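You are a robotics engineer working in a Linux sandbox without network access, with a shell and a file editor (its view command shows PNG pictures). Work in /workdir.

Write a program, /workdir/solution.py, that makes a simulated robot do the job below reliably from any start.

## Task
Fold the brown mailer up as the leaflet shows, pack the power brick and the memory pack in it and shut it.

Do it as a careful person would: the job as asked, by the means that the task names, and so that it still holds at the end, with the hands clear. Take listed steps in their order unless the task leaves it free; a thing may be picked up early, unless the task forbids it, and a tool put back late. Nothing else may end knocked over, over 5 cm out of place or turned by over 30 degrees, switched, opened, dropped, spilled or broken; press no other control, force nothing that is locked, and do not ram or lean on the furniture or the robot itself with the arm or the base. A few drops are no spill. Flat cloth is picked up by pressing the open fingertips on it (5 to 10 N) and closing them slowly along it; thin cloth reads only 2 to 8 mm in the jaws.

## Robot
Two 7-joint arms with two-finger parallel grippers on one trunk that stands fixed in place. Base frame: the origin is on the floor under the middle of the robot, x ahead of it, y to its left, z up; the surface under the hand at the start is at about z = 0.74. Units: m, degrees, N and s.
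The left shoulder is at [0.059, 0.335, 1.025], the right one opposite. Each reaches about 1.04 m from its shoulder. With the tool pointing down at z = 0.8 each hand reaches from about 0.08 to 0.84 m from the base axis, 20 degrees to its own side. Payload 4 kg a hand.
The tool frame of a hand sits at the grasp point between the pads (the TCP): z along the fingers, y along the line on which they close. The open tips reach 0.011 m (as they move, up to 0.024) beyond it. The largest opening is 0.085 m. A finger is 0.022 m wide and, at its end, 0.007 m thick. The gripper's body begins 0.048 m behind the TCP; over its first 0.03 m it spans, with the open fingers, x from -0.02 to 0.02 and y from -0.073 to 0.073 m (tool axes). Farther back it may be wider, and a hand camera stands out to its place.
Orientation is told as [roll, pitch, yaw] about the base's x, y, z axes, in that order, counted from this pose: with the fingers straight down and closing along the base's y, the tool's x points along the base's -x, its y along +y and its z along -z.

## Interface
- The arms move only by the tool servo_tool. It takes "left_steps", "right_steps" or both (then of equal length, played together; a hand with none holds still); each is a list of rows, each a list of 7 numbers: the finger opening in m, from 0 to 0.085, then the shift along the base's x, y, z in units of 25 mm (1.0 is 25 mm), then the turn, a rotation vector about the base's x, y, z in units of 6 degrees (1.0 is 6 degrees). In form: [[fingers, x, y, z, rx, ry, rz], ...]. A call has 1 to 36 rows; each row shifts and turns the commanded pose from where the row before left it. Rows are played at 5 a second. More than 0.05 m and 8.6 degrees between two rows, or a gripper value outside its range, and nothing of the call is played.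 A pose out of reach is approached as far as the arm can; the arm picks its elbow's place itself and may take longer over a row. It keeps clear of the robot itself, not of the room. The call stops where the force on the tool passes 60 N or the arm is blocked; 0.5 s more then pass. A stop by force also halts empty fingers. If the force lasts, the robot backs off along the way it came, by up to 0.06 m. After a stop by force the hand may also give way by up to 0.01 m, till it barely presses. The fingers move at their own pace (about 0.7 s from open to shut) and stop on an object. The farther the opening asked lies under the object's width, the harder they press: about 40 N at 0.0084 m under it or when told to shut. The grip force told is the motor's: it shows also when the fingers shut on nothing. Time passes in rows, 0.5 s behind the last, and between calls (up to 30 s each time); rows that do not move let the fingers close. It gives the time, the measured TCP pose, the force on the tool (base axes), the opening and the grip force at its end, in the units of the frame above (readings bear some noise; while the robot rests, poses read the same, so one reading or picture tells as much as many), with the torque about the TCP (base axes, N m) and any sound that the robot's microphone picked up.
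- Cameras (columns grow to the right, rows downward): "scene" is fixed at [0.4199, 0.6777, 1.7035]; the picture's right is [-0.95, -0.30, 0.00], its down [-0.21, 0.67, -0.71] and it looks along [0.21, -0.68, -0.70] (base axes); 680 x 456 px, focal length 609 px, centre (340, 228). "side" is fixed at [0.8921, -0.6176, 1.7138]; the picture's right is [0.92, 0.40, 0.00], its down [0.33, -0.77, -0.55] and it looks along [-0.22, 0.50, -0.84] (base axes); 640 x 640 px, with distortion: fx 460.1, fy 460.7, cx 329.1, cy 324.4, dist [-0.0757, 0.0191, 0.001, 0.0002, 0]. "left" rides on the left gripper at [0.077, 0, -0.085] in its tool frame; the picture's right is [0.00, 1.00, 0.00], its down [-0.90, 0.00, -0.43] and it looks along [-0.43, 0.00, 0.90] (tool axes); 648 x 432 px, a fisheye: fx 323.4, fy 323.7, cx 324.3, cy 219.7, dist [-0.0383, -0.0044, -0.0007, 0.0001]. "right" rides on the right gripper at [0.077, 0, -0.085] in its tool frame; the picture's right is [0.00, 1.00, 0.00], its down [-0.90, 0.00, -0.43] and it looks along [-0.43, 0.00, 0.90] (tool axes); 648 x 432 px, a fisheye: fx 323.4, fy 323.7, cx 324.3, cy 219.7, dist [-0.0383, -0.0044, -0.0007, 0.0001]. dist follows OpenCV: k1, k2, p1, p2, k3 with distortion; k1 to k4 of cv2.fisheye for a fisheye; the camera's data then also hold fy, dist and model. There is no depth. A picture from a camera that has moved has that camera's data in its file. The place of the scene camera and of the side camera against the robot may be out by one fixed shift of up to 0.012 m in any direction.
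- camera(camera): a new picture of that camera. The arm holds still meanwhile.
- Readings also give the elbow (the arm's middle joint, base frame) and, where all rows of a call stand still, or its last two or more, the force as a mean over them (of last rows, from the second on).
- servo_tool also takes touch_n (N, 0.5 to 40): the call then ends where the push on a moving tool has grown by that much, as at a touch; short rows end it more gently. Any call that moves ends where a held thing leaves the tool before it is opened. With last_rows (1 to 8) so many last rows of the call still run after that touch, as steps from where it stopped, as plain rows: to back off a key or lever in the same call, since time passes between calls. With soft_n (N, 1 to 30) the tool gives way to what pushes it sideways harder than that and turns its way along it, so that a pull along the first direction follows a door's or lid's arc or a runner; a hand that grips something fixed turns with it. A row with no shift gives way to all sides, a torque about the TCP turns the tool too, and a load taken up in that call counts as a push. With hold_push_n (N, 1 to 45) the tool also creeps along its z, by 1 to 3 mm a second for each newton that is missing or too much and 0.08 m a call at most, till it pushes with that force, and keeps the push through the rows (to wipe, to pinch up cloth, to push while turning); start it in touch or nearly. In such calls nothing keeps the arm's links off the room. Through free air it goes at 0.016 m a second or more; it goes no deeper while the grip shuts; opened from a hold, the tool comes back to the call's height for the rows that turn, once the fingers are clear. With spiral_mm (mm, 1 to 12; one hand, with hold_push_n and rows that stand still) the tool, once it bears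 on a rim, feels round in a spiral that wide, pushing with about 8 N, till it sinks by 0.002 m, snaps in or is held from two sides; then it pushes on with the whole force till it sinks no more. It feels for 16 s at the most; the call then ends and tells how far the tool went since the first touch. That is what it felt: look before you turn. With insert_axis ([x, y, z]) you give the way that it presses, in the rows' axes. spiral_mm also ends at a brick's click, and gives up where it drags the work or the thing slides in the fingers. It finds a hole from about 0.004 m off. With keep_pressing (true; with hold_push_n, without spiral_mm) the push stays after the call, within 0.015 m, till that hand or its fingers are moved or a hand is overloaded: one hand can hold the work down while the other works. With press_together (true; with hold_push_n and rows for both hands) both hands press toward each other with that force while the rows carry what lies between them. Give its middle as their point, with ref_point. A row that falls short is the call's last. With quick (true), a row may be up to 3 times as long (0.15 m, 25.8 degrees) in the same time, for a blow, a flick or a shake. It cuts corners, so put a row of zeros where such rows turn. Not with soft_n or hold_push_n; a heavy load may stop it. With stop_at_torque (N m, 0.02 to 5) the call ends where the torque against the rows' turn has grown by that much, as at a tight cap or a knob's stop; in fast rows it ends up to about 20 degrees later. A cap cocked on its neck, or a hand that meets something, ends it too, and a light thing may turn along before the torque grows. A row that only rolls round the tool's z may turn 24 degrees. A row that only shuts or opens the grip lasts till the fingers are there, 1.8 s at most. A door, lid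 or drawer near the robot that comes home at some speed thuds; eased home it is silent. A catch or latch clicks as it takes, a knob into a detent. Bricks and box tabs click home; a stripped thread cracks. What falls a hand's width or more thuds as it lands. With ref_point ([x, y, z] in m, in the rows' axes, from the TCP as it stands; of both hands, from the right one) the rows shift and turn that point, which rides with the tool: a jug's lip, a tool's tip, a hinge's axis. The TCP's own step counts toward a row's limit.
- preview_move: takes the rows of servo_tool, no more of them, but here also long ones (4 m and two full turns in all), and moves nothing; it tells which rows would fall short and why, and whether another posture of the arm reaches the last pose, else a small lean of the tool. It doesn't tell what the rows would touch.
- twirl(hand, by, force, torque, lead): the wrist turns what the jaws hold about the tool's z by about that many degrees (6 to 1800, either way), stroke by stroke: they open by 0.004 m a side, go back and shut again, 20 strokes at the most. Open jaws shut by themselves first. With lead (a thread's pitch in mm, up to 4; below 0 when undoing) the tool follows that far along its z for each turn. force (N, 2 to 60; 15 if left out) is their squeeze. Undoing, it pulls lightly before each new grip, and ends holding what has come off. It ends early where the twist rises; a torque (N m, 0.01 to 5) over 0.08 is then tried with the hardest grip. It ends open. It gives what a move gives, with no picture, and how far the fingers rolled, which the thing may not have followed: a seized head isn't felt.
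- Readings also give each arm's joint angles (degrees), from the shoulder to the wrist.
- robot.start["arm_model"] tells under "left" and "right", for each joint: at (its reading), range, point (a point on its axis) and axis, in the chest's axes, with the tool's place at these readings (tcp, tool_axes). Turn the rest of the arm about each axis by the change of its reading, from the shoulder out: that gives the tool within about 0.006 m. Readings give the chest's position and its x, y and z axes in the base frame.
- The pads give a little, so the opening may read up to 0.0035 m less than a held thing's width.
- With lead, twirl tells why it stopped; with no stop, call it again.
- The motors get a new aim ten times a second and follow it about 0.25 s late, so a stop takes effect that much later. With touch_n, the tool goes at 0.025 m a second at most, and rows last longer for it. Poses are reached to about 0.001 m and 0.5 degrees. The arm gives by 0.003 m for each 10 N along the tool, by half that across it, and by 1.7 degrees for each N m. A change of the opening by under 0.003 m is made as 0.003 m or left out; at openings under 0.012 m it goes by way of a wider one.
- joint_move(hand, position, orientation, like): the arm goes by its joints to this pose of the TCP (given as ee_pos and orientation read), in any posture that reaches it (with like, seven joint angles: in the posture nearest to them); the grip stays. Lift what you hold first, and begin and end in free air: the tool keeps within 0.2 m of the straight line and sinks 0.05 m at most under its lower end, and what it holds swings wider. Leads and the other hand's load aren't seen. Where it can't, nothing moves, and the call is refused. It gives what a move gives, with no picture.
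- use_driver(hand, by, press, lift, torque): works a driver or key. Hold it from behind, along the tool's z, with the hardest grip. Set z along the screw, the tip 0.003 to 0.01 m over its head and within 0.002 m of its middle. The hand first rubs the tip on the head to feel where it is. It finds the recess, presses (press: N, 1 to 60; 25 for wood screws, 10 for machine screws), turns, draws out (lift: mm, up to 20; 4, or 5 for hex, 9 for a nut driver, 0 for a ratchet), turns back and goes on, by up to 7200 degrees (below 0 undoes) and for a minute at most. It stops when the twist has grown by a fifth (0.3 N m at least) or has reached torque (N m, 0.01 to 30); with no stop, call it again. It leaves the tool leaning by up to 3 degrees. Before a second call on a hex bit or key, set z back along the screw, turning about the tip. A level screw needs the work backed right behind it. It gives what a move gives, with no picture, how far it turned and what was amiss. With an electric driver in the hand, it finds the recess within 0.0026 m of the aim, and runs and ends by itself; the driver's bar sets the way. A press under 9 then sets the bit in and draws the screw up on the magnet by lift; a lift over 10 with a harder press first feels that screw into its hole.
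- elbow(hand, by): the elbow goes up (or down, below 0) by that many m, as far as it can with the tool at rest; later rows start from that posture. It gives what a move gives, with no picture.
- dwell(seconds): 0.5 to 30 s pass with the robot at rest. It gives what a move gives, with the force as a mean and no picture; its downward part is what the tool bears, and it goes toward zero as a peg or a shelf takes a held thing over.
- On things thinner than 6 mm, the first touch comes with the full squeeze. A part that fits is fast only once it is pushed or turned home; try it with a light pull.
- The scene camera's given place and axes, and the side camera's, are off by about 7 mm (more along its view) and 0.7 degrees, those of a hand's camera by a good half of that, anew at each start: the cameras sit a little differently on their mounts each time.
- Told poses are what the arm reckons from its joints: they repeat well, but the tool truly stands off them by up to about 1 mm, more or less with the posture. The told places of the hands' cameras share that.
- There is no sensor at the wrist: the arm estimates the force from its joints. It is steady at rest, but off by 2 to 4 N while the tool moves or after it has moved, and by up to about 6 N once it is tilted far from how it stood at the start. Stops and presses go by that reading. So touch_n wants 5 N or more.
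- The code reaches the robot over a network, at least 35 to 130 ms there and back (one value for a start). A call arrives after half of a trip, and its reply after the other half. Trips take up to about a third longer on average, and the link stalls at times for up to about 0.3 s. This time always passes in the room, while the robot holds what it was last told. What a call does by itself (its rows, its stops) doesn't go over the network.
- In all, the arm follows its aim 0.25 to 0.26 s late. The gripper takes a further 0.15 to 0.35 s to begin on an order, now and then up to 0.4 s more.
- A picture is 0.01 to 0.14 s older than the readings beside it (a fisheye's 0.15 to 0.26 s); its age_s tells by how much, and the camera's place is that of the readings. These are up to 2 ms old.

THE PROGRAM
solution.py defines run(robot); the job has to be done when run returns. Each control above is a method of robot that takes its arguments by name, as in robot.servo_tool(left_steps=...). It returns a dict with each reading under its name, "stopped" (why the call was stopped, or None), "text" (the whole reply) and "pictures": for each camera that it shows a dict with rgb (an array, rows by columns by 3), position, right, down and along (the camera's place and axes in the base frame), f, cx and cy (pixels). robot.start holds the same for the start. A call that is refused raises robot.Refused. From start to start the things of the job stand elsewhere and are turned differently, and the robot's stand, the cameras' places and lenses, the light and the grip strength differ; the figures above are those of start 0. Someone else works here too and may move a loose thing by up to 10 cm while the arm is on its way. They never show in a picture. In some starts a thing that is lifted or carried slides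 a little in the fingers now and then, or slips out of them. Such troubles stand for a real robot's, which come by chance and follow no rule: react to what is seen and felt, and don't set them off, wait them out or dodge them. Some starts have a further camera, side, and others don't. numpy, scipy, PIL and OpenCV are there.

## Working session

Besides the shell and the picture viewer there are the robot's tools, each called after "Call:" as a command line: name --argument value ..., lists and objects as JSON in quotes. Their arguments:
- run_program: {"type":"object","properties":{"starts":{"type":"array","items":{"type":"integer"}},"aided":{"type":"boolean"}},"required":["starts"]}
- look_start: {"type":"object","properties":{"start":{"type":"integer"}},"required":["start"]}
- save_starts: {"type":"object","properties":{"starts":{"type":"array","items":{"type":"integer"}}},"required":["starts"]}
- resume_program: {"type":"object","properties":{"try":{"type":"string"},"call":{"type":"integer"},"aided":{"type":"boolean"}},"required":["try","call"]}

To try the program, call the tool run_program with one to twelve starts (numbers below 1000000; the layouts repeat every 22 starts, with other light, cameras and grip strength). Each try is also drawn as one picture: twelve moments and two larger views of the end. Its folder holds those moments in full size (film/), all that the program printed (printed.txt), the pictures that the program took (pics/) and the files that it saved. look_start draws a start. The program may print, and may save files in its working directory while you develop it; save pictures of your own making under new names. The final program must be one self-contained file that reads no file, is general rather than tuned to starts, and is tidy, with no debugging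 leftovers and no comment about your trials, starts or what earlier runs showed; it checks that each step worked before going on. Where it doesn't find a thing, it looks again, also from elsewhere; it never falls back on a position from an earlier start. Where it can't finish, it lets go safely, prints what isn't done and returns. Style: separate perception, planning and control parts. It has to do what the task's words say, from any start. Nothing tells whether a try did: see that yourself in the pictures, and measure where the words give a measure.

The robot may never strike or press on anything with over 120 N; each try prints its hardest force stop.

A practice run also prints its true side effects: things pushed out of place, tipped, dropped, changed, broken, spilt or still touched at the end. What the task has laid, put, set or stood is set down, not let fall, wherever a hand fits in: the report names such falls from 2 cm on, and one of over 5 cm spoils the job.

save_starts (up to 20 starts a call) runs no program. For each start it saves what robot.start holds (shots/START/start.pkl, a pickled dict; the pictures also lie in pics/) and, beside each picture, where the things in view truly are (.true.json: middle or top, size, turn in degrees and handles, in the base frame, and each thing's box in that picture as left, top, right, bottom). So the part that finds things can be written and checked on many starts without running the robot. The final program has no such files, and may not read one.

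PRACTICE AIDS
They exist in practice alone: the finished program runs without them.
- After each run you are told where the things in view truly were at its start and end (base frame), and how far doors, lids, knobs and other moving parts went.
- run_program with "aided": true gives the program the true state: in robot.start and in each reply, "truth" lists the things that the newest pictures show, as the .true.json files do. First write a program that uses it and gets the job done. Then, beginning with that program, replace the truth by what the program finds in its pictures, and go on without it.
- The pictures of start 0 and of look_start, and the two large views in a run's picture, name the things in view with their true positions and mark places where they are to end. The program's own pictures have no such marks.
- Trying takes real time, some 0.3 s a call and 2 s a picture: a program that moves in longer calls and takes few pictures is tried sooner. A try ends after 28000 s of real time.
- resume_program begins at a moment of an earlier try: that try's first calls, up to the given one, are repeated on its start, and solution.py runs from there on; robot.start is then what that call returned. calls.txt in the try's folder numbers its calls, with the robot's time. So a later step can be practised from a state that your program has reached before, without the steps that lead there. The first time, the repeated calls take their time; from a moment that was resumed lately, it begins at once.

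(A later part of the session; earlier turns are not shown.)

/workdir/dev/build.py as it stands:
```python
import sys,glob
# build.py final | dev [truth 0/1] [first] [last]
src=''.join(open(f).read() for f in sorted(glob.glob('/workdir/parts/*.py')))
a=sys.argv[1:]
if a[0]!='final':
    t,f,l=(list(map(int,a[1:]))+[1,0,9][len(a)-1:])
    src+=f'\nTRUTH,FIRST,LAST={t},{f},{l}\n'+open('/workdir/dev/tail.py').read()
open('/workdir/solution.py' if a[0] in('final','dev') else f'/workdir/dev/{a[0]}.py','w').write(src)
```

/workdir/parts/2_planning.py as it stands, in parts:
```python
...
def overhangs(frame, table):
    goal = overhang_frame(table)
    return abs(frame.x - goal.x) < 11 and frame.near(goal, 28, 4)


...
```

```bash
cd /workdir && sed -i 's/frame.near(goal, 28, 4)/frame.near(goal, 28, 5)/' parts/2_planning.py && python dev/build.py sol 0 && timeout 500 python dev/dry.py 0 12 2>&1 | tail -12 | cut -c1-200; cat dev/summary.py; python dev/build.py dev 2 0 9
```

```text
     ('plan_ears right', 'hands') 30 bbox/cam row20/21 [-62  -5  29] [72 27 49]
     ('plan_ears left', 'right', 'card') 8 link1 right front ear row20/21
     ('plan_ears left', 'hands') 31 cam/bbox row20/21 [-72  27  49] [62 -5 29]
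     ('plan_inner_wall left', 'right', 'card') 6 knuck-1 flap row16/20
     ('after plan_inner_wall left', 'right', 'card') 6 knuck-1 flap row0/22
12 895s Jl | Jr | parking memory<49>→726,-297 | parking brick<115>→726,423 | stroke | front_wall(25) | Jr | Jr | outer_wall right(33) | Jr | Jl | Jr | Jr | Jl | packing memory<6> | packing brick<6> | 
     ('plan_front_wall ', 'hands') 27 knuck-1/link1 row0/9 [-34  32  29] [ 28 -49  44]
     ('plan_ears right', 'hands') 30 bbox/cam row20/21 [-62  -5  29] [72 27 49]
     ('plan_ears left', 'right', 'card') 8 link1 right front ear row20/21
     ('plan_ears left', 'hands') 31 cam/bbox row20/21 [-72  27  49] [62 -5 29]
     ('plan_inner_wall left', 'right', 'card') 6 knuck-1 flap row16/20
     ('after plan_inner_wall left', 'right', 'card') 6 knuck-1 flap row0/22
import sys,glob,re,collections
for run in sorted(glob.glob(f'/workdir/runs/{sys.argv[1]}*'),key=lambda r:int(r.split('start')[-1])):
    L=open(run+'/log.txt').read().split('\n'); tag=''; out=[]; plans=[]
    for l in L:
        if l.startswith('== '):
            tag=l.split()[1].replace('plan_','')+('' if "'hand'" not in l else l.split("'hand': '")[1][0].upper()); plans.append(tag)
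        l=re.sub(r'; the commanded pose.*|\(the readings.*','',l)
        if l.startswith(('>>>','   REF')) or (l.startswith('   !') and 'held thing' not in l and 'click' not in l) or 'Error' in l or 'Trouble:' in l: out.append(f'{tag}: {l.strip()[:110]}')
        m=re.search(r'ERR \[(\S+) (\S+) (\S+)\](.*)',l)
        if l.startswith('  look') and ('NONE' in l or m and (max(abs(float(m[1])),abs(float(m[2])))>3.5 or abs(float(m[3]))>1.3 or float(re.search(r' q(\S+)',l)[1])<0.75 or any(abs(int(v))>5 for k,v in re.findall(r'(\w+?)([+-]\d+)',m[4]) if k in('front','back','LO','RO','LW','RW') or tag[:4]=='ears' or k in('flap','lid') and tag!='lid'))): out.append(f"{tag}: {l[l.index(' q') if m else 0:][:120]}")
        if l.startswith('  item') and m and max(abs(float(m[1])),abs(float(m[2])))>8: out.append(f'{tag}: {l.strip()[:110]}')
        if l.startswith('  slid') and (abs(float(l.split()[1])-float(l.split()[3]))>4 or abs(float(l.split()[3]))>6): out.append(f'{tag}: {l.strip()}')
        if ' elbow ' in l: out.append(f'{tag}: elbow')
    c=collections.Counter(plans); once=('stroke','parking','carry','packing')
    print(run.split('/')[-1],[l for l in L if l.startswith('#####')][-1][6:150],{k:v for k,v in c.items() if v>1 or k in('nudge','drawing_near','dragging')},'clicks',sum(l.count('click') for l in L),[l for l in L if l.startswith('  table')][:1])
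    for t,n in collections.Counter(out).items(): print('    ',t,f'x{n}' if n>1 else '')
```

Call:
run_program --starts '[11,12,13,14]' --aided true

```text
start 11: the program ran to its end; ended at 1091 s after 428 calls; force stops 0; side effects: none; picture: runs/069_start11/film.png
truly, at the start (base frame, m): brown mailer middle [0.599, 0.021, 0.741], turned -81.0 degrees; power brick middle [0.644, 0.355, 0.752], turned -165.0 degrees; brown mailer inside top [0.603, 0.022, 0.743], turned -81.0 degrees; memory pack middle [0.923, -0.275, 0.749], turned -131.0 degrees; brown mailer left inner wall middle [0.564, 0.23, 0.741], turned to 0.0 degrees (shut 90.0, open 0.0); brown mailer left wall top middle [0.57, 0.193, 0.741], turned to 0.0 degrees (shut 90.0, open 0.0); brown mailer left front ear middle [0.485, 0.131, 0.741], turned to -0.0 degrees (shut 90.0, open 0.0); brown mailer left outer wall middle [0.576, 0.157, 0.741], turned to 0.0 degrees (shut 90.0, open 0.0); brown mailer right front ear middle [0.526, -0.12, 0.741], turned to -0.0 degrees (shut 90.0, open 0.0); brown mailer left back ear middle [0.671, 0.162, 0.741], turned to 0.0 degrees (shut 90.0, open 0.0); brown mailer right inner wall middle [0.633, -0.188, 0.741], turned to 0.0 degrees (shut 90.0, open 0.0); brown mailer right wall top middle [0.627, -0.152, 0.741], turned to 0.0 degrees (shut 90.0, open 0.0); brown mailer right outer wall middle [0.621, -0.115, 0.741], turned to 0.0 degrees (shut 90.0, open 0.0); brown mailer front wall middle [0.505, 0.005, 0.741], turned to 0.0 degrees (shut 90.0, open 0.0); brown mailer right back ear middle [0.712, -0.09, 0.741], turned to 0.0 degrees (shut 90.0, open 0.0); brown mailer left lid wing middle [0.767, 0.168, 0.741], turned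 to 0.0 degrees (shut 90.0, open 0.0)
truly, at the end (base frame, m): brown mailer middle [0.568, 0.036, 0.741], turned -90.0 degrees; power brick middle [0.569, 0.052, 0.755], turned -179.0 degrees; brown mailer inside top [0.572, 0.036, 0.743], turned -90.0 degrees; memory pack middle [0.577, -0.018, 0.752], turned -175.0 degrees; brown mailer right wall top middle [0.569, -0.064, 0.809], turned to 92.1 degrees (shut 90.0, open 0.0); brown mailer left wall top middle [0.567, 0.136, 0.809], turned to 92.8 degrees (shut 90.0, open 0.0); brown mailer right front ear middle [0.534, -0.064, 0.775], turned to 89.5 degrees (shut 90.0, open 0.0); brown mailer left front ear middle [0.533, 0.136, 0.775], turned to 89.5 degrees (shut 90.0, open 0.0); brown mailer right outer wall middle [0.569, -0.067, 0.776], turned to 89.6 degrees (shut 90.0, open 0.0); brown mailer right lid wing middle [0.569, -0.055, 0.782], turned to 91.9 degrees (shut 90.0, open 0.0); brown mailer left outer wall middle [0.567, 0.14, 0.776], turned to 89.6 degrees (shut 90.0, open 0.0); brown mailer left lid wing middle [0.568, 0.127, 0.782], turned to 91.8 degrees (shut 90.0, open 0.0); brown mailer right inner wall middle [0.569, -0.06, 0.776], turned to 87.3 degrees (shut 90.0, open 0.0); brown mailer left inner wall middle [0.567, 0.133, 0.776], turned to 86.6 degrees (shut 90.0, open 0.0); brown mailer right back ear middle [0.602, -0.064, 0.774], turned to 89.6 degrees (shut 90.0, open 0.0); brown mailer left back ear middle [0.6, 0.137, 0.774], turned to 89.6 degrees (shut 90.0, open 0.0)
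truly, parts that move: brown mailer left inner wall turns from 90 (shut) to 0 (open) degrees: 0 at the start, 0 to 109.1 on the way, 86.6 at the end; brown mailer left wall top turns from 90 (shut) to 0 (open) degrees: 0 at the start, 0 to 98.4 on the way, 92.8 at the end; brown mailer left front ear turns from 90 (shut) to 0 (open) degrees: -0 at the start, -1.8 to 145.2 on the way, 89.5 at the end; brown mailer left outer wall turns from 90 (shut) to 0 (open) degrees: 0 at the start, -0.1 to 90.4 on the way, 89.6 at the end; brown mailer right front ear turns from 90 (shut) to 0 (open) degrees: -0 at the start, -1.8 to 147.4 on the way, 89.5 at the end; brown mailer left back ear turns from 90 (shut) to 0 (open) degrees: 0 at the start, -3.7 to 153.5 on the way, 89.6 at the end; brown mailer right inner wall turns from 90 (shut) to 0 (open) degrees: 0 at the start, 0 to 107.6 on the way, 87.3 at the end; brown mailer right wall top turns from 90 (shut) to 0 (open) degrees: 0 at the start, 0 to 98.2 on the way, 92.1 at the end

start 12: the program ran to its end; ended at 1138 s after 455 calls; force stops 0; side effects: none; picture: runs/069_start12/film.png
truly, at the start (base frame, m): brown mailer middle [0.523, 0.04, 0.741], turned -88.0 degrees; power brick middle [0.686, 0.352, 0.752], turned -131.0 degrees; brown mailer inside top [0.527, 0.04, 0.743], turned -88.0 degrees; memory pack middle [0.709, -0.197, 0.749], turned -4.0 degrees; brown mailer right front ear middle [0.433, -0.091, 0.741], turned to -0.0 degrees (shut 90.0, open 0.0); brown mailer right wall top middle [0.529, -0.135, 0.741], turned to 0.0 degrees (shut 90.0, open 0.0); brown mailer right outer wall middle [0.528, -0.098, 0.741], turned to 0.0 degrees (shut 90.0, open 0.0);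 brown mailer right inner wall middle [0.53, -0.172, 0.741], turned to 0.0 degrees (shut 90.0, open 0.0); brown mailer front wall middle [0.428, 0.037, 0.741], turned to 0.0 degrees (shut 90.0, open 0.0); brown mailer right back ear middle [0.621, -0.085, 0.741], turned to 0.0 degrees (shut 90.0, open 0.0); brown mailer back wall middle [0.619, 0.043, 0.741], turned to -0.0 degrees (shut 90.0, open 0.0); brown mailer right lid wing middle [0.717, -0.072, 0.741], turned to 0.0 degrees (shut 90.0, open 0.0); brown mailer left front ear middle [0.425, 0.164, 0.741], turned to -0.0 degrees (shut 90.0, open 0.0); brown mailer left outer wall middle [0.519, 0.177, 0.741], turned to 0.0 degrees (shut 90.0, open 0.0); brown mailer lid middle [0.713, 0.046, 0.741], turned to -0.0 degrees (shut 90.0, open 0.0)
truly, at the end (base frame, m): brown mailer middle [0.544, 0.051, 0.741], turned -91.0 degrees; power brick middle [0.533, 0.066, 0.755], turned -2.0 degrees; brown mailer inside top [0.548, 0.051, 0.743], turned -91.0 degrees; memory pack middle [0.551, -0.004, 0.752], turned -177.0 degrees; brown mailer right wall top middle [0.541, -0.049, 0.809], turned to 90.4 degrees (shut 90.0, open 0.0); brown mailer left wall top middle [0.547, 0.151, 0.809], turned to 91.8 degrees (shut 90.0, open 0.0); brown mailer right lid wing middle [0.538, -0.04, 0.794], turned to 91.7 degrees (shut 90.0, open 0.0); brown mailer left lid wing middle [0.543, 0.142, 0.794], turned to 93.3 degrees (shut 90.0, open 0.0); brown mailer right front ear middle [0.508, -0.048, 0.774], turned to 89.5 degrees (shut 90.0, open 0.0); brown mailer right outer wall middle [0.541, -0.052, 0.776], turned to 89.6 degrees (shut 90.0, open 0.0); brown mailer right inner wall middle [0.542, -0.045, 0.776], turned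 to 89.0 degrees (shut 90.0, open 0.0); brown mailer left outer wall middle [0.547, 0.155, 0.776], turned to 89.6 degrees (shut 90.0, open 0.0); brown mailer left inner wall middle [0.547, 0.148, 0.776], turned to 87.6 degrees (shut 90.0, open 0.0); brown mailer right back ear middle [0.575, -0.05, 0.774], turned to 89.6 degrees (shut 90.0, open 0.0); brown mailer left back ear middle [0.58, 0.15, 0.774], turned to 89.6 degrees (shut 90.0, open 0.0); brown mailer lid middle [0.545, 0.051, 0.819], turned to 79.6 degrees (shut 90.0, open 0.0)
truly, parts that move: brown mailer right front ear turns from 90 (shut) to 0 (open) degrees: -0 at the start, -2.6 to 146.8 on the way, 89.5 at the end; brown mailer right wall top turns from 90 (shut) to 0 (open) degrees: 0 at the start, 0 to 98.8 on the way, 90.4 at the end; brown mailer right outer wall turns from 90 (shut) to 0 (open) degrees: 0 at the start, 0 to 93.3 on the way, 89.6 at the end; brown mailer right inner wall turns from 90 (shut) to 0 (open) degrees: 0 at the start, 0 to 109.2 on the way, 89 at the end; brown mailer front wall turns from 90 (shut) to 0 (open) degrees: 0 at the start, 0 to 135.7 on the way, 89.9 at the end; brown mailer right back ear turns from 90 (shut) to 0 (open) degrees: 0 at the start, -1.1 to 147.4 on the way, 89.6 at the end; brown mailer back wall turns from 90 (shut) to 0 (open) degrees: -0 at the start, -0 to 137 on the way, 91.1 at the end; brown mailer right lid wing turns from 90 (shut) to 0 (open) degrees: 0 at the start, 0 to 158.6 on the way, 91.7 at the end

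start 13: the program ran to its end; ended at 1079 s after 433 calls; force stops 0; side effects: none; picture: runs/069_start13/film.png
truly, at the start (base frame, m): brown mailer middle [0.566, 0.066, 0.741], turned -131.0 degrees; power brick middle [0.646, 0.382, 0.752], turned -108.0 degrees; brown mailer inside top [0.569, 0.064, 0.743], turned -131.0 degrees; memory pack middle [0.813, -0.275, 0.749], turned -63.0 degrees; brown mailer left front ear middle [0.579, 0.224, 0.741], turned to -0.0 degrees (shut 90.0, open 0.0); brown mailer front wall middle [0.494, 0.129, 0.741], turned to 0.0 degrees (shut 90.0, open 0.0); brown mailer left outer wall middle [0.657, 0.17, 0.741], turned to 0.0 degrees (shut 90.0, open 0.0); brown mailer left wall top middle [0.681, 0.198, 0.741], turned to 0.0 degrees (shut 90.0, open 0.0); brown mailer left inner wall middle [0.705, 0.226, 0.741], turned to 0.0 degrees (shut 90.0, open 0.0); brown mailer right front ear middle [0.411, 0.032, 0.741], turned to -0.0 degrees (shut 90.0, open 0.0); brown mailer left back ear middle [0.721, 0.1, 0.741], turned to 0.0 degrees (shut 90.0, open 0.0); brown mailer right outer wall middle [0.476, -0.037, 0.741], turned to 0.0 degrees (shut 90.0, open 0.0); brown mailer back wall middle [0.638, 0.003, 0.741], turned to -0.0 degrees (shut 90.0, open 0.0)
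truly, at the end (base frame, m): brown mailer middle [0.548, 0.035, 0.741], turned -89.0 degrees; power brick middle [0.553, 0.05, 0.755], turned 0.0 degrees; memory pack middle [0.555, -0.019, 0.752], turned 5.0 degrees; brown mailer left wall top middle [0.547, 0.135, 0.809], turned to 92.6 degrees (shut 90.0, open 0.0); brown mailer right wall top middle [0.549, -0.065, 0.809], turned to 92.4 degrees (shut 90.0, open 0.0); brown mailer left front ear middle [0.512, 0.134, 0.775], turned to 89.5 degrees (shut 90.0, open 0.0); brown mailer left outer wall middle [0.547, 0.138, 0.776], turned to 89.6 degrees (shut 90.0, open 0.0); brown mailer right outer wall middle [0.549, -0.069, 0.776], turned to 89.6 degrees (shut 90.0, open 0.0); brown mailer left lid wing middle [0.547, 0.126, 0.782], turned to 91.9 degrees (shut 90.0, open 0.0); brown mailer right lid wing middle [0.55, -0.057, 0.782], turned to 91.5 degrees (shut 90.0, open 0.0); brown mailer left inner wall middle [0.547, 0.131, 0.776], turned to 86.8 degrees (shut 90.0, open 0.0); brown mailer right inner wall middle [0.549, -0.062, 0.776], turned to 87.0 degrees (shut 90.0, open 0.0); brown mailer left back ear middle [0.58, 0.135, 0.774], turned to 89.6 degrees (shut 90.0, open 0.0); brown mailer lid middle [0.548, 0.035, 0.807], turned to 91.1 degrees (shut 90.0, open 0.0); brown mailer front wall middle [0.486, 0.034, 0.775], turned to 89.2 degrees (shut 90.0, open 0.0); brown mailer tuck flap middle [0.489, 0.034, 0.774], turned to 88.5 degrees (shut 90.0, open 0.0)
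truly, parts that move: brown mailer left front ear turns from 90 (shut) to 0 (open) degrees: -0 at the start, -2 to 149.5 on the way, 89.5 at the end; brown mailer front wall turns from 90 (shut) to 0 (open) degrees: 0 at the start, 0 to 135.4 on the way, 89.2 at the end; brown mailer left outer wall turns from 90 (shut) to 0 (open) degrees: 0 at the start, -0.1 to 90.4 on the way, 89.6 at the end; brown mailer left wall top turns from 90 (shut) to 0 (open) degrees: 0 at the start, 0 to 99.6 on the way, 92.6 at the end; brown mailer left inner wall turns from 90 (shut) to 0 (open) degrees: 0 at the start, 0 to 109.3 on the way, 86.8 at the end; brown mailer right front ear turns from 90 (shut) to 0 (open) degrees: -0 at the start, -2 to 150 on the way, 89.5 at the end; brown mailer left back ear turns from 90 (shut) to 0 (open) degrees: 0 at the start, -3.5 to 151.9 on the way, 89.6 at the end; brown mailer right outer wall turns from 90 (shut) to 0 (open) degrees: 0 at the start, 0 to 93.1 on the way, 89.6 at the end

start 14: the program ran to its end; ended at 1184 s after 456 calls; force stops 1, the hardest at 60 N; side effects: none; picture: runs/069_start14/film.png
truly, at the start (base frame, m): brown mailer middle [0.557, 0.087, 0.741], turned -69.0 degrees; power brick middle [0.634, 0.39, 0.752], turned -59.0 degrees; brown mailer inside top [0.561, 0.088, 0.743], turned -69.0 degrees; memory pack middle [0.699, -0.349, 0.749], turned 80.0 degrees; brown mailer left wall top middle [0.493, 0.249, 0.741], turned to 0.0 degrees (shut 90.0, open 0.0); brown mailer left outer wall middle [0.507, 0.215, 0.741], turned to 0.0 degrees (shut 90.0, open 0.0); brown mailer left inner wall middle [0.48, 0.284, 0.741], turned to 0.0 degrees (shut 90.0, open 0.0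); brown mailer left back ear middle [0.598, 0.24, 0.741], turned to 0.0 degrees (shut 90.0, open 0.0); brown mailer right front ear middle [0.516, -0.067, 0.741], turned to -0.0 degrees (shut 90.0, open 0.0); brown mailer right inner wall middle [0.634, -0.11, 0.741], turned to 0.0 degrees (shut 90.0, open 0.0); brown mailer left front ear middle [0.423, 0.171, 0.741], turned to -0.0 degrees (shut 90.0, open 0.0); brown mailer right wall top middle [0.621, -0.076, 0.741], turned to 0.0 degrees (shut 90.0, open 0.0); brown mailer right outer wall middle [0.607, -0.041, 0.741], turned to 0.0 degrees (shut 90.0, open 0.0); brown mailer left lid wing middle [0.691, 0.265, 0.741], turned to 0.0 degrees (shut 90.0, open 0.0); brown mailer back wall middle [0.646, 0.121, 0.741], turned to -0.0 degrees (shut 90.0, open 0.0); brown mailer front wall middle [0.468, 0.052, 0.741], turned to 0.0 degrees (shut 90.0, open 0.0)
truly, at the end (base frame, m): brown mailer middle [0.685, 0.114, 0.741], turned -72.0 degrees; power brick middle [0.671, 0.122, 0.755], turned 18.0 degrees; brown mailer inside top [0.689, 0.115, 0.743], turned -72.0 degrees; memory pack middle [0.697, 0.056, 0.752], turned -163.0 degrees; brown mailer tuck flap middle [0.622, 0.094, 0.866], turned to 55.5 degrees (shut 90.0, open 0.0); brown mailer left lid wing middle [0.654, 0.201, 0.823], turned to 90.1 degrees (shut 90.0, open 0.0); brown mailer left wall top middle [0.655, 0.21, 0.809], turned to 92.0 degrees (shut 90.0, open 0.0); brown mailer left front ear middle [0.623, 0.199, 0.774], turned to 89.6 degrees (shut 90.0, open 0.0); brown mailer left outer wall middle [0.654, 0.213, 0.776], turned to 89.6 degrees (shut 90.0, open 0.0); brown mailer left inner wall middle [0.656, 0.206, 0.776], turned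 to 87.4 degrees (shut 90.0, open 0.0); brown mailer lid middle [0.696, 0.118, 0.843], turned to 54.6 degrees (shut 90.0, open 0.0); brown mailer left back ear middle [0.687, 0.22, 0.774], turned to 89.6 degrees (shut 90.0, open 0.0); brown mailer front wall middle [0.627, 0.096, 0.775], turned to 91.0 degrees (shut 90.0, open 0.0); brown mailer right lid wing middle [0.709, 0.026, 0.823], turned to 91.4 degrees (shut 90.0, open 0.0); brown mailer right front ear middle [0.684, 0.009, 0.774], turned to 89.6 degrees (shut 90.0, open 0.0); brown mailer right wall top middle [0.716, 0.019, 0.81], turned to 88.7 degrees (shut 90.0, open 0.0)
truly, parts that move: brown mailer left wall top turns from 90 (shut) to 0 (open) degrees: 0 at the start, 0 to 99.5 on the way, 92 at the end; brown mailer left outer wall turns from 90 (shut) to 0 (open) degrees: 0 at the start, -0.1 to 90.4 on the way, 89.6 at the end; brown mailer left inner wall turns from 90 (shut) to 0 (open) degrees: 0 at the start, 0 to 109.4 on the way, 87.4 at the end; brown mailer left back ear turns from 90 (shut) to 0 (open) degrees: 0 at the start, -3.9 to 153 on the way, 89.6 at the end; brown mailer right front ear turns from 90 (shut) to 0 (open) degrees: -0 at the start, -2.2 to 148.6 on the way, 89.6 at the end; brown mailer right inner wall turns from 90 (shut) to 0 (open) degrees: 0 at the start, 0 to 109.5 on the way, 90.7 at the end; brown mailer left front ear turns from 90 (shut) to 0 (open) degrees: -0 at the start, -2.2 to 153.1 on the way, 89.6 at the end; brown mailer right wall top turns from 90 (shut) to 0 (open) degrees: 0 at the start, 0 to 98 on the way, 88.7 at the end
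Trying again: stopped in row 5 (right hand): the force on the tool passed its limit at 60 N (the readings are from after the stop); the commanded pose is now the measured one
Trying again: the right hand does not hold what it should
Trying again: the right hand does not hold what it should
```

```bash
cd /workdir && python dev/summary.py 069
```

```text
069_start11 END real 1284s (568.8,37.6,-89.3) front=89 back=90 lid=98 flap=90 LFE=84 LBE=84 LW=91 LO=89 LT=102 LI=84 RFE=87 RBE=85 RW=91 RO=89 RT=92 RI=88 {'carry': 2, 'drawing_near': 1, 'packing': 2, 'nudge': 1} clicks 4 ['  table [464.3, 981.0, -647.7, 630.0]']
069_start12 FAILED real 1363s {'parking': 2, 'carry': 2, 'packing': 2, 'nudge': 1, 'lid': 3} clicks 4 ['  table [366.5, 882.0, -596.2, 680.0]']
     packing: slid -22.7 true -2.0 z 4.0 
     packing: item power brick [0.535, 0.074, 0.755] 1.0  ERR [+10.5 +0.0 -1.0] [0.55 0.58] x2
     lid:  q0.94 ERR [+0.2 +0.0 +0.1] flap-8 LBE-3 LO+7 LI+6 RFE-3 RBE-3 RO+7 RT-8 RI+3 
     lid:  q0.97 ERR [+0.3 +0.7 -0.2] flap-9 LO+8 LI+5 RBE-3 RO+7 RT-7 
     lid:  q0.93 ERR [+0.4 +0.6 -0.6] flap-6 LBE-3 LO+8 LI+5 RFE-4 RO+7 RT-6 
     lid: <run_path>.Trouble: the lid did not stay folded 
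069_start13 END real 1265s (548.3,35.4,-89.4) front=89 back=90 lid=97 flap=90 LFE=91 LBE=85 LW=93 LO=89 LT=95 LI=90 RFE=87 RBE=87 RW=88 RO=89 RT=87 RI=91 {'carry': 2, 'drawing_near': 1, 'packing': 3, 'nudge': 1} clicks 4 ['  table [414.5, 912.0, -648.0, 629.7]']
     packing: slid -18.3 true 2.2 z 3.9 1 
069_start14 FAILED real 1481s {'carry': 5, 'packing': 2, 'nudge': 1, 'lid': 2} clicks 4 ['  table [363.4, 876.0, -598.2, 680.7]']
     packing: slid -22.4 true -1.3 z 3.4 
     lid:  q0.86 ERR [-0.5 -1.6 +0.0] flap-8 LFE-3 LBE-3 LO+6 LI+6 RBE-3 RO+7 
     lid:  q0.93 ERR [-1.2 -0.5 +0.3] LFE-5 LBE-4 LO+6 LI+5 RBE-5 RO+9 RI-3 
     carry: ! stopped in row 5 (right hand): the force on the tool passed its limit at 60 N 
     carry: >>> Trying again: stopped in row 5 (right hand): the force on the tool passed its limit at 60 N 
     carry:  q0.96 ERR [-0.6 -0.4 +0.4] LFE-5 LBE-4 LO+6 LI+5 RFE-3 RBE-4 RO+7 RI-3 
     carry: >>> Trying again: the right hand does not hold what it should x2
     carry:  q0.97 ERR [-0.6 -0.2 +0.3] LFE-4 LBE-4 LO+6 LI+5 RFE-6 RBE-3 RO+6 RI-3 
     carry:  q0.96 ERR [+0.1 -0.1 +0.4] flap-3 LFE-3 LBE-4 LO+6 LI+5 RFE-5 RBE-5 RO+5 RI-4 
     carry: <run_path>.Trouble: the mailer could not be brought into place 
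```

```bash
cd /workdir && cat parts/1_perception.py | sed -n '/def find_item/,$p'; for r in 11 12 13 14; do grep -n "slid" runs/069_start$r/log.txt | grep -v "#####"; done
```

```text
    def find_item(self, views, item, mailer):
        """The item where it lies, on its broad side or on its narrow one; None if not seen."""
        def footprint(grid, height):
            """An item shows both over and on each cell that it covers."""
            layers = [np.where(hidden_by(mailer, view, grid), np.nan,
                               np.minimum(*(view.seen(mark, grid.points + z * UP) for z in (1, height))))
                      for view, mark in zip(views, marks)]
            distances = [np.linalg.norm(grid.points - view.place, axis=2) for view in views]
            return mean_of_known(layers, (400 / np.array(distances)) ** 6)

        def match(shape, grid, yaws):
            return best_match(footprint(grid, shape.height), grid,
                              lambda at: [shape.at(at).corners()], yaws, 12)

        marks = [item_marks(view, item) for view in views]
        frame, _ = match(item, Grid(5, (280, 1100), (-720, 720)), range(0, 180, 15))
        grid = Grid(1.5, (frame.x - 85, frame.x + 85), (frame.y - 85, frame.y + 85))
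        shapes = [item, item._replace(width=item.height, height=item.width)]
        matches = [match(shape, grid, np.arange(-14, 15, 2) + frame.yaw) for shape in shapes]
        best = int(matches[1][1] > matches[0][1] + 0.05)
        frame, score = matches[best]
        self.score = [m[1] for m in matches]
        if score < 0.42:
            return None
        yaw = frame.yaw if item.frame is None else wrap(2 * frame.yaw, 2 * item.frame.yaw) / 2
        return shapes[best].at(Frame(frame.x, frame.y, yaw))

    def slide_in_hand(self, view, item, hand_pose):
        """How far the held item's middle lies from the fingers, toward the camera."""
        along, across = unit(hand_pose.attitude[:, 0] * (1, 1, 0)), hand_pose.attitude[:, 1]
        underside = hand_pose.backed(-fingertip_reach(item.width)).raised(-8).point
        reaches = np.arange(90.0, 5, -1)
        points = underside + reaches[:, None] * along + np.linspace(-6, 6, 5)[:, None, None] * across
        profile = mean_of_known(view.seen(item_marks(view, item), points))
        return falls_at(-profile, reaches, reaches[0], 0) - item.length / 2


def hidden_by(mailer, view, grid):
    """The cells that raised panels hide from the camera."""
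    shadows = []
    for outline in mailer.outlines().values():
        heights = outline[:, 2:] - TABLE_TOP
        if heights.max() > 12:
            eye_height = view.place[2] - TABLE_TOP
            stretch = eye_height / np.maximum(eye_height - heights, 30)
            shadows.append(view.place + (outline - view.place) * stretch)
    return grid.drawn(shadows) > 0
334:  slid 5.5 true 3.1 z -2.0 
366:  slid 1.0 true 4.1 z 2.6 
326:  slid -1.5 true -1.8 z 1.0 
358:  slid -22.7 true -2.0 z 4.0 
322:  slid 1.1 true 0.1 z 0.5 
354:  slid -18.3 true 2.2 z 3.9 1
322:  slid 0.0 true 0.7 z 0.9 
354:  slid -22.4 true -1.3 z 3.4 
```

```bash
cd /workdir && cat parts/1_perception.py | sed -n '1,/def find_item/p'; cat dev/data.py | head -60
```

```text
# ======================================================================================
# Perception: pictures
# ======================================================================================

def ramp(values, zero, one):
    return np.clip((values - zero) / (one - zero), 0, 1)


def blurred(image, width=1.5):
    return cv2.GaussianBlur(image.astype(np.float32), (0, 0), width)


def unit(vectors):
    return vectors / np.maximum(np.linalg.norm(vectors, axis=-1, keepdims=True), 1e-9)


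def mean_of_known(layers, weights=1.0):
    weights = np.isfinite(layers) * weights
    return (np.nan_to_num(layers) * weights).sum(0) / np.maximum(weights.sum(0), 1e-9)


class Grid:
    """Square cells on the table top; rows run along x."""

    def __init__(self, cell, x=(240, 1160), y=(-840, 840)):
        self.cell, self.corner = cell, np.array([x[0], y[0]], float)
        plane = np.mgrid[x[0]:x[1]:cell, y[0]:y[1]:cell].transpose(1, 2, 0)
        self.points = np.dstack([plane, np.full(plane.shape[:2], TABLE_TOP)])

    def drawn(self, outlines):
        """A mask of the cells that the outlines cover."""
        mask = np.zeros(self.points.shape[:2], np.uint8)
        for outline in outlines:
            cells = (np.asarray(outline)[:, 1::-1] - self.corner[::-1]) / self.cell
            cv2.fillPoly(mask, [np.rint(16 * cells).astype(np.int32)], 1, shift=4)
        return mask


class View:
    """A hand camera's picture, sorted by colour into table, card, pale, teal and black.

    `mount` is how the camera really sits: a shift and a rotation vector in its own axes.
    `usual_tone` is the table's tone in the camera's first picture, unless this is the first.
    """

    def __init__(self, hand, picture, mount, usual_tone):
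        self.hand, self.mount = hand, mount
        self.told_place = 1000 * np.array(picture["position"], float)
        self.told_axes = np.array([picture[axis] for axis in ("right", "down", "along")], float)
        self.focal = np.array([picture["f"], picture["fy"]])
        self.centre = np.array([picture["cx"], picture["cy"]])
        self.distortion = np.r_[picture["dist"][::-1], 1]
        rows, columns = np.indices(picture["rgb"].shape[:2])
        self.blind = np.hypot(columns - self.centre[0], rows - self.centre[1]) > self.centre[0] - 10
        self.sort_colours(blurred(picture["rgb"], 0.7), usual_tone)
        self.mask_fingers()

    def table_tone(self, measures, usual):
        """The light, warmth and redness of the table where it is neither shaded nor glaring."""
        pixels = self.pixels(Grid(6, (470, 800), (-520, 500)).points)
        light, warmth, redness, glaring = (self.read(image, pixels) for image in measures)
        wooden = glaring < 0.05
        if usual is None:
            lit = light > np.nanpercentile(light, 80) - 0.9
            wooden &= lit & (warmth > np.percentile(warmth[lit], 70) - 0.15)
        else:
            wooden &= (np.abs(np.dstack([light, warmth, redness]) - usual) < (1.3, 0.07, 0.04)).all(2)
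            if wooden.sum() < 200:
                return usual
        least_red = np.percentile(redness[wooden], 5) + 0.009
        wooden &= redness < least_red + 0.025
        return np.array([np.median(light[wooden]), np.median(warmth[wooden]), least_red])

    def sort_colours(self, rgb, usual_tone):
        """Redness is a hue that shadows leave alone; all measures count from the table's."""
        red, green, blue = np.log(rgb + 4).transpose(2, 0, 1)
        glare = rgb[..., 0] > 246
        measures = np.array([blurred(green), blurred(red - blue),
                             blurred(red - green + 0.55 * (blue - green)), blurred(glare)])
        self.tone = self.table_tone(measures, usual_tone)
        light, warmth, redness = measures[:3] - self.tone[:, None, None]
        warm = ramp(warmth, -0.17, -0.11) * ramp(light, -1.7, -1.4)
        self.light = green - self.tone[0]
        self.wood = np.where(glare, ramp(warmth, -0.35, -0.3), warm * ramp(redness, 0.05, 0.02))
        self.card = ~glare * warm * ramp(redness, 0.015, 0.055) * ramp(redness, 0.2, 0.16)
        self.pale = (~glare * ramp(warmth, -0.13, -0.2) * ramp(light, -0.9, -0.7)
                     * ramp(redness, -0.1, -0.05))
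        self.teal = ramp(redness, -0.12, -0.3) * ramp(warmth, -0.4, -0.7) * ramp(light, -2.2, -1.8)
        self.cool = ramp(warmth, -0.05, -0.12)
        self.black = ramp(self.light, -0.6, -1.1) * self.cool * (1 - self.teal)
        others = (1 - self.card) * (1 - self.teal) * (1 - self.black) * ramp(self.light, -1.3, -0.9)
        self.foreign = np.maximum(self.wood, others)

    def mask_fingers(self):
        dark = np.uint8((self.light < -1.1) & (self.black > 0.5))
        dark = cv2.morphologyEx(dark, cv2.MORPH_CLOSE, np.ones((1, 41)))
        blobs, _ = ndimage.label(dark & ~self.blind)
        fingers = np.isin(blobs, blobs[-1]) & (blobs > 0)
        fingers[:len(fingers) * 3 // 5] = False
        self.blind |= ndimage.binary_dilation(fingers, iterations=5)

    @property
    def place(self):
        return self.told_place + self.mount[:3] @ self.told_axes

    def pixels(self, points):
        """Where points of the base frame show in the picture."""
        rays = (points - self.place) @ (rotation(self.mount[3:]) @ self.told_axes).T
        aside = np.maximum(np.hypot(rays[..., 0], rays[..., 1]), 1e-9)
        angle = np.minimum(np.arctan2(aside, rays[..., 2]), 1.5)
        scale = angle * np.polyval(self.distortion, angle ** 2) / aside
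        return self.centre + self.focal * rays[..., :2] * scale[..., None]

    def read(self, image, pixels):
        """An image's values at these pixels; NaN where the picture does not show the room."""
        return ndimage.map_coordinates(np.where(self.blind, np.nan, image),
                                       [pixels[..., 1], pixels[..., 0]], order=1, cval=np.nan)

    def seen(self, image, points):
        return self.read(image, self.pixels(points))


# ======================================================================================
# Perception: fitting the mailer's edges to pictures
# ======================================================================================

def rim_samples(spacing=5.0):
    """Points along the outline of each flat panel: the panel's number, the place, the way out."""
    samples = []
    for number, panel in enumerate(PANELS.values()):
        corners = panel.outline
        outside = np.sign(cv2.contourArea(corners.astype(np.float32), oriented=True))
        for start, end in zip(corners, np.roll(corners, -1, 0)):
            count, (x, y) = int(np.linalg.norm(end - start) / spacing), unit(end - start)
            samples += [(number, *start + (end - start) * (step + 0.5) / count, 0,
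                         outside * y, -outside * x, 0) for step in range(count)]
    samples = np.array(samples)
    return samples[:, 0].astype(int), samples[:, 1:4], samples[:, 4:]


RIM_OWNERS, RIM_POINTS, RIM_OUTWARD = rim_samples()
BLANK_GRID = Grid(1, (-250, 250), (-135, 315))
PANEL_MASKS = np.array([BLANK_GRID.drawn([panel.outline]) for panel in PANELS.values()], bool)


def placements(mailer):
    """For all panels, the rotations and shifts from the flat blank to the base frame."""
    turns, shifts = zip(*(placement(name, mailer.angles) for name in PANELS))
    return mailer.frame.axes @ turns, mailer.frame.point(shifts)


def rim_of(mailer, points=RIM_POINTS):
    turns, shifts = placements(mailer)
    return np.einsum("nij,nj->ni", turns[RIM_OWNERS], points) + shifts[RIM_OWNERS]


def first_hits(mailer, eye, targets):
    """The panel (-1: none) that each ray from the eye meets first, and how far off."""
    turns, shifts = placements(mailer)
    origins, rays = np.einsum("pj,pji->pi", eye - shifts, turns)[:, None], unit(targets - eye) @ turns
    distances = -origins[..., 2] / np.where(np.abs(rays[..., 2]) < 1e-6, 1e-6, rays[..., 2])
    cells = np.rint((origins + distances[..., None] * rays)[..., :2] - BLANK_GRID.corner)
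    x, y = np.clip(cells, 0, np.array(PANEL_MASKS.shape[1:]) - 1).astype(int).transpose(2, 0, 1)
    distances[~PANEL_MASKS[np.arange(len(PANELS))[:, None], x, y] | (distances < 0)] = np.inf
    nearest = distances.min(0)
    return np.where(np.isfinite(nearest), distances.argmin(0), -1), nearest


class Edges(NamedTuple):
    """The rim samples that show in one view."""

    samples: np.ndarray
    offsets: np.ndarray
    pixels: np.ndarray
    normals: np.ndarray
    against_table: np.ndarray


def visible_edges(view, mailer):
    turns, _ = placements(mailer)
    points, faces = rim_of(mailer), turns[RIM_OWNERS, :, 2]
    outward = np.einsum("nij,nj->ni", turns[RIM_OWNERS], RIM_OUTWARD)
    along, rays = np.cross(faces, outward), points - view.place
    across, distances = unit(np.cross(rays, along)), np.linalg.norm(rays, axis=1)
    across *= np.sign(np.sum(across * outward, 1, keepdims=True))
    pixel = across * distances[:, None] / view.focal[0]
    inner, _ = first_hits(mailer, view.place, points - 1.5 * pixel)
    near, depths = first_hits(mailer, view.place, points + 2 * pixel)
    far, _ = first_hits(mailer, view.place, points + 6 * pixel)
    against_table = (near < 0) & (far < 0)
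    bent = np.abs(np.sum(turns[near, :, 2] * faces, 1)) < cos(35)
    against_card = (near >= 0) & (near == far) & (depths > distances + np.where(bent, -8, 10))
    shown = np.flatnonzero((inner == RIM_OWNERS) & (against_table | against_card))
    offsets = CARD / 2 * faces * np.sign(np.sum(faces * across, 1, keepdims=True))
    pixels = view.pixels(points + offsets)
    tangents = unit(view.pixels(points + offsets + along) - pixels)
    normals = view.pixels(points + offsets + across) - pixels
    normals = unit(normals - tangents * np.sum(normals * tangents, 1, keepdims=True))
    return Edges(shown, offsets[shown], pixels[shown], normals[shown], against_table[shown])


def edge_strengths(view, edges, reach):
    """How well an edge shows, from 0 to 1, at each whole pixel up to `reach` beside its place."""
    steps = np.arange(-reach - 2, reach + 3)[:, None, None]
    tangents = edges.normals[:, ::-1] * [1, -1]
    pixels = edges.pixels + steps * edges.normals + np.reshape([-1.2, 1.2], (2, 1, 1, 1)) * tangents
    card, wood, light = (view.read(image, pixels).mean(0)
                         for image in (view.card, view.wood, view.light))
    outline = np.maximum.reduce([wood[4:] - wood[:-4], 0.6 * (card[:-4] - card[4:]),
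                                 card[:-4] * ramp(light[3:-1] - light[1:-3], 0.2, 0.7)])
    shading = np.abs(light[1:-3] - light[3:-1])
    shading = (1 - np.maximum(wood[:-4], wood[4:])) * shading / (shading + 0.06)
    return np.where(edges.against_table, outline, shading).T


def edge_matches(view, edges, reach):
    """How far beside its place each edge is found, and the weight that the find deserves."""
    strengths = np.nan_to_num(edge_strengths(view, edges, reach), nan=-1.0)
    steps = np.arange(-reach, reach + 1)
    best = np.argmax(strengths * np.exp(-0.5 * (steps / reach) ** 2), 1)
    peak = strengths[np.arange(len(best)), best]
    close = np.abs(steps - steps[best, None]) <= 2
    masses = close * np.maximum(strengths - 0.5 * peak[:, None], 0) + 1e-9
    weights = ramp(peak, 0.3, 0.7) * ~(close & (strengths == -1)).any(1)
    return masses @ steps / masses.sum(1), weights * np.where(edges.against_table, 1, 0.5)


def fit(views, build, spreads, reaches):
    """The changes from the first guess that lay the mailer's edges on those in the pictures.

    `build(changes)` gives the mailer and may adjust the views; `spreads` are the changes'
    likely sizes.  One more unknown takes up an outline that shows too wide or too narrow.
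    """
    spreads = np.r_[spreads, 0.7]
    changes = np.zeros(len(spreads))
    for reach in reaches:
        mailer = build(changes[:-1])
        edges = [visible_edges(view, mailer) for view in views]
        found, weights = np.hstack([edge_matches(*pair, reach) for pair in zip(views, edges)])

        def displacements(trial):
            rim = rim_of(build(trial[:-1]))
            return np.concatenate([
                np.sum((view.pixels(rim[shown.samples] + shown.offsets) - shown.pixels)
                       * shown.normals, 1) + trial[-1] * shown.against_table
                for view, shown in zip(views, edges)])

        present = displacements(changes)
        slopes = np.array([displacements(changes + nudge) - present
                           for nudge in 0.01 * np.eye(len(changes))]).T / 0.01
        step = np.zeros(len(changes))
        for tolerance in np.geomspace(reach, max(0.7, reach / 6), 6):
            misfit = found - present - slopes @ step
            weighted = slopes.T * weights / (1 + (misfit / tolerance) ** 2) ** 2 / 2
            step = np.linalg.solve(weighted @ slopes + np.diag(spreads ** -2.0),
                                   weighted @ (found - present) - changes / spreads ** 2)
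        changes += step
    return build(changes[:-1])


def shifted(mailer, changes):
    frame = mailer.frame
    return mailer.at(Frame(*np.array([frame.x, frame.y, frame.yaw]) + changes))


def refined(views, mailer, reaches=(12, 7, 4)):
    """The mailer with its place and all its folds fitted to the edges in the pictures."""
    panels = list(PANELS)[1:]
    angles = np.array([mailer.angle(panel) for panel in panels])

    def build(changes):
        return shifted(mailer, changes[:3]).folded(dict(zip(panels, angles + changes[3:])))

    return fit(views, build, np.r_[20, 20, 8, np.where(angles > 15, 3, 0.7)], reaches)


def edge_support(views, mailer):
    """For each rim sample in view, how well its edge shows, and if it stands against the table."""
    edges = [visible_edges(view, mailer) for view in views]
    strengths = np.concatenate([edge_strengths(*pair, 1).max(1) for pair in zip(views, edges)])
    known = np.isfinite(strengths)
    return strengths[known], np.concatenate([shown.against_table for shown in edges])[known]


def outline_shown(views, mailer):
    """The part of the mailer's outline that the pictures show in its place."""
    strengths, against_table = edge_support(views, mailer)
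    return np.sum(strengths[against_table] > 0.4) / max(against_table.sum(), 60)


def card_covered(views, mailer):
    """How many more pixels of card than of other things lie within the mailer's outline."""
    rim, total = rim_of(mailer), 0.0
    for view in views:
        pixels, mask = np.int32(16 * view.pixels(rim)), np.zeros(view.blind.shape, np.uint8)
        for number in range(len(PANELS)):
            cv2.fillPoly(mask, [pixels[RIM_OWNERS == number]], 1, shift=4)
        total += np.sum((view.card - view.foreign)[(mask > 0) & ~view.blind])
    return total


def agreement(views, mailer):
    return card_covered(views, mailer) + 20 * np.sum(edge_support(views, mailer)[0] - 0.35)


def refolded(views, mailer, panel):
    """The mailer with one fold set to the angle that agrees best; one that is hidden stays."""
    trials = [mailer] + [mailer.folded({panel: angle}) for angle in range(0, 111, 6)]
    return max(trials, key=lambda trial: agreement(views, trial)
               - 8 * abs(trial.angle(panel) - mailer.angle(panel)))


def located(views, mailer, distance, turn, steps):
    """The mailer shifted and turned, within limits, to where the pictures show card."""
    points = rim_of(mailer.at(BASE), RIM_POINTS - 5 * RIM_OUTWARD)[::8] - BASE.origin
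    span = np.linspace(-1, 1, 2 * steps + 1)
    moves = np.stack(np.meshgrid(distance * span, distance * span, 0), -1).reshape(-1, 1, 3)
    maps = [blurred(view.card - 3 * view.foreign, 0.3 * distance / steps) for view in views]
    candidates = []
    for change in turn * span:
        placed = shifted(mailer, (0, 0, change)).frame.point(points) + moves
        scores = sum(np.nan_to_num(view.seen(image, placed), nan=-0.3).mean(1)
                     for view, image in zip(views, maps))
        candidates.append(shifted(mailer, (*moves[np.argmax(scores), 0, :2], change)))
    return max(candidates, key=partial(card_covered, views))


def best_match(evidence, grid, outlines_at, yaws, rim):
    """Where a shape lies on a map that is positive on it and negative round it.

    Gives the frame and the score, which is 1 for a perfect match.
    """
    reach = np.linalg.norm(np.vstack(outlines_at(BASE))[:, :2], axis=1).max() + rim
    size = grid.cell * np.ceil(reach / grid.cell)
    stencil = Grid(grid.cell, (-size, size + 0.1), (-size, size + 0.1))
    best, evidence = (-np.inf, None), blurred(evidence, 2.5 / grid.cell)
    for yaw in yaws:
        inside = stencil.drawn(outlines_at(Frame(0, 0, yaw)))
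        around = (ndimage.distance_transform_edt(1 - inside) * grid.cell <= rim) & (inside == 0)
        kernel = np.float32(inside) - around
        scores = cv2.filter2D(evidence, -1, kernel / np.abs(kernel).sum(),
                              borderType=cv2.BORDER_CONSTANT)
        cell = np.unravel_index(np.argmax(scores), scores.shape)
        best = max(best, (scores[cell], Frame(*grid.points[cell][:2], yaw)), key=lambda pair: pair[0])
    return best[1], best[0]


# ======================================================================================
# Perception: what is where
# ======================================================================================

def falls_at(profile, places, start, level):
    """The place where a profile, followed on from `start`, first falls under `level`."""
    first = np.argmin(np.abs(places - start))
    under = np.flatnonzero(profile[first:] < level)
    if len(under) == 0 or under[0] == 0:
        raise Trouble("an edge that should be in view is not")
    pair = [first + under[0], first + under[0] - 1]
    return np.interp(level, profile[pair], places[pair])


def item_marks(view, item):
    """An image that is 1 on the item, label and all, and -1 on table and card."""
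    colour = cv2.morphologyEx(getattr(view, item.colour), cv2.MORPH_OPEN, np.ones((3, 3)))
    close = cv2.dilate(colour, np.ones((17, 17)))
    plain = np.clip(view.wood + view.card, 1 - view.cool, 1)
    if item.colour == "black":
        table = cv2.dilate(np.where(view.wood > 0.5, blurred(view.light), -9), np.ones((15, 15)))
        plain = plain * (1 - close * ramp(view.light - table, -0.45, -0.75))
        plain = np.maximum(plain, cv2.dilate(view.teal, np.ones((5, 5))))
    return (1 - plain) * close - plain


class Eyes:
    def __init__(self):
        self.mounts, self.tones = {hand: np.zeros(6) for hand in HANDS}, {}

    def view(self, hand, picture):
        view = View(hand, picture, self.mounts[hand], self.tones.get(hand))
        self.tones.setdefault(hand, view.tone)
        return view

    def find_blank(self, views):
        grid = Grid(6, (150, 1000), (-700, 700))
        evidence = mean_of_known([view.seen(view.card - view.wood, grid.points) for view in views])
        frame, score = best_match(evidence, grid, lambda at: list(Mailer(at, {}).outlines().values()),
                                  range(-180, 180, 4), 25)
        if score < 0.4:
            return None
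        return fit(views, partial(shifted, Mailer(frame, {})), (30, 30, 10), (14, 8, 5))

    def calibrate(self, views, blank):
        """Learn from views of the flat blank how the cameras sit; tell where the blank lies."""
        def build(changes):
            for hand, mount in zip(HANDS, changes[3:].reshape(2, 6)):
                self.mounts[hand][:] = mount
            return shifted(blank, changes[:3])

        return fit(views, build, np.r_[30, 30, 10, np.tile(np.repeat([3, 0.4], 3), 2)], (12, 7, 4, 4))

    def find_mailer(self, views, mailer, expected):
        """The mailer as it is now, or None; the folds in `expected` may have gone part of the way."""
        def part_way(part):
            return mailer.folded({panel: np.interp(part, (0, 1), (mailer.angle(panel), angle))
                                  for panel, angle in expected.items()})

        guesses = [part_way(part) for part in ((1, 0.5, 0) if expected else (1,))]
        for search in ((120, 30, 6), (300, 120, 12)):
            moved = [located(views, located(views, guess, *search), 24, 8, 4) for guess in guesses]
            best = max((refined(views, start) for start in guesses + moved),
                       key=partial(agreement, views))
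            for panel in expected:
                best = refolded(views, best, panel)
            best = refined(views, best, (7, 4))
            self.quality = (search[2] - 6, outline_shown(views, best), round(card_covered(views, best)))
            if outline_shown(views, best) > 0.68 and card_covered(views, best) > 10000:
                return best
        return None

    def unmoved(self, views, mailer):
        seen = fit(views, partial(shifted, mailer), (10, 10, 4), (8, 4))
        self.quality = (0, outline_shown(views, seen), 0)
        return seen.frame.near(mailer.frame, 7, 3) and outline_shown(views, seen) > 0.5

    def find_table(self, views, blank):
        grid = Grid(3)
        x, y = grid.points[:, 0, 0], grid.points[0, :, 1]
        wood, teal, pale = (np.array([view.seen(getattr(view, colour), grid.points) for view in views])
                            for colour in ("wood", "teal", "pale"))
        covered = grid.drawn(blank.outlines().values()) | (mean_of_known(teal) > 0.2)
        bare = np.where(ndimage.binary_dilation(covered, iterations=4), np.nan, wood)
        over = np.array([view.place[0] > 470 for view in views])
        rows = mean_of_known(bare[over][:, :, np.abs(y) < 480].transpose(0, 2, 1).reshape(-1, len(x)))
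        front = falls_at(rows[::-1], x[::-1], 560, 0.45)
        columns = mean_of_known(bare[:, (x > front + 30) & (x < front + 420)].reshape(-1, len(y)))
        leaflet = ndimage.binary_opening(mean_of_known(pale) > 0.5, np.ones((2, 30)))
        rows = leaflet[:, np.abs(y) < 400].any(1) & (x > front + 350)
        return Table(front, x[np.argmax(rows)] if rows.any() else front + 480,
                     falls_at(columns[::-1], y[::-1], -480, 0.7), falls_at(columns, y, 400, 0.5))

    def find_item(self, views, item, mailer):
"""Loads the pictures of a run with their truth."""
import sys,glob,json,os; sys.path.insert(0,'/workdir/dev')
import numpy as np, cam
if not os.environ.get("NB"): os.system("python /workdir/dev/build.py sol 0")
import sol
from sol import *
class S_: pass
def looks(run):
    d=f'/workdir/runs/{run}'; L=[json.loads(l) for l in open(d+'/looks.jsonl')]
    fs=sorted(glob.glob(d+'/pics/*.png'),key=lambda p:int(p.split('/')[-1].split('_')[0])); fs=[f for f in fs if not f.split('/')[-1].startswith('000')]
    fs=fs[-len(L):] if len(fs)>len(L) else fs
    for l,f in zip(L,fs):
        assert l['camera'] in f.split('/')[-1]
        s=S_(); s.truth=l['truth']; l['mailer']=Spy.mailer(s); l['file']=f
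        l['items']={i.name:i.at(Frame(*np.array(l['truth'][i.name]['centre'][:2])*1000,l['truth'][i.name]['yaw'])) for i in ITEMS if i.name in l['truth']}
    return L
def pic(l): return cam.load(l['file'])
```

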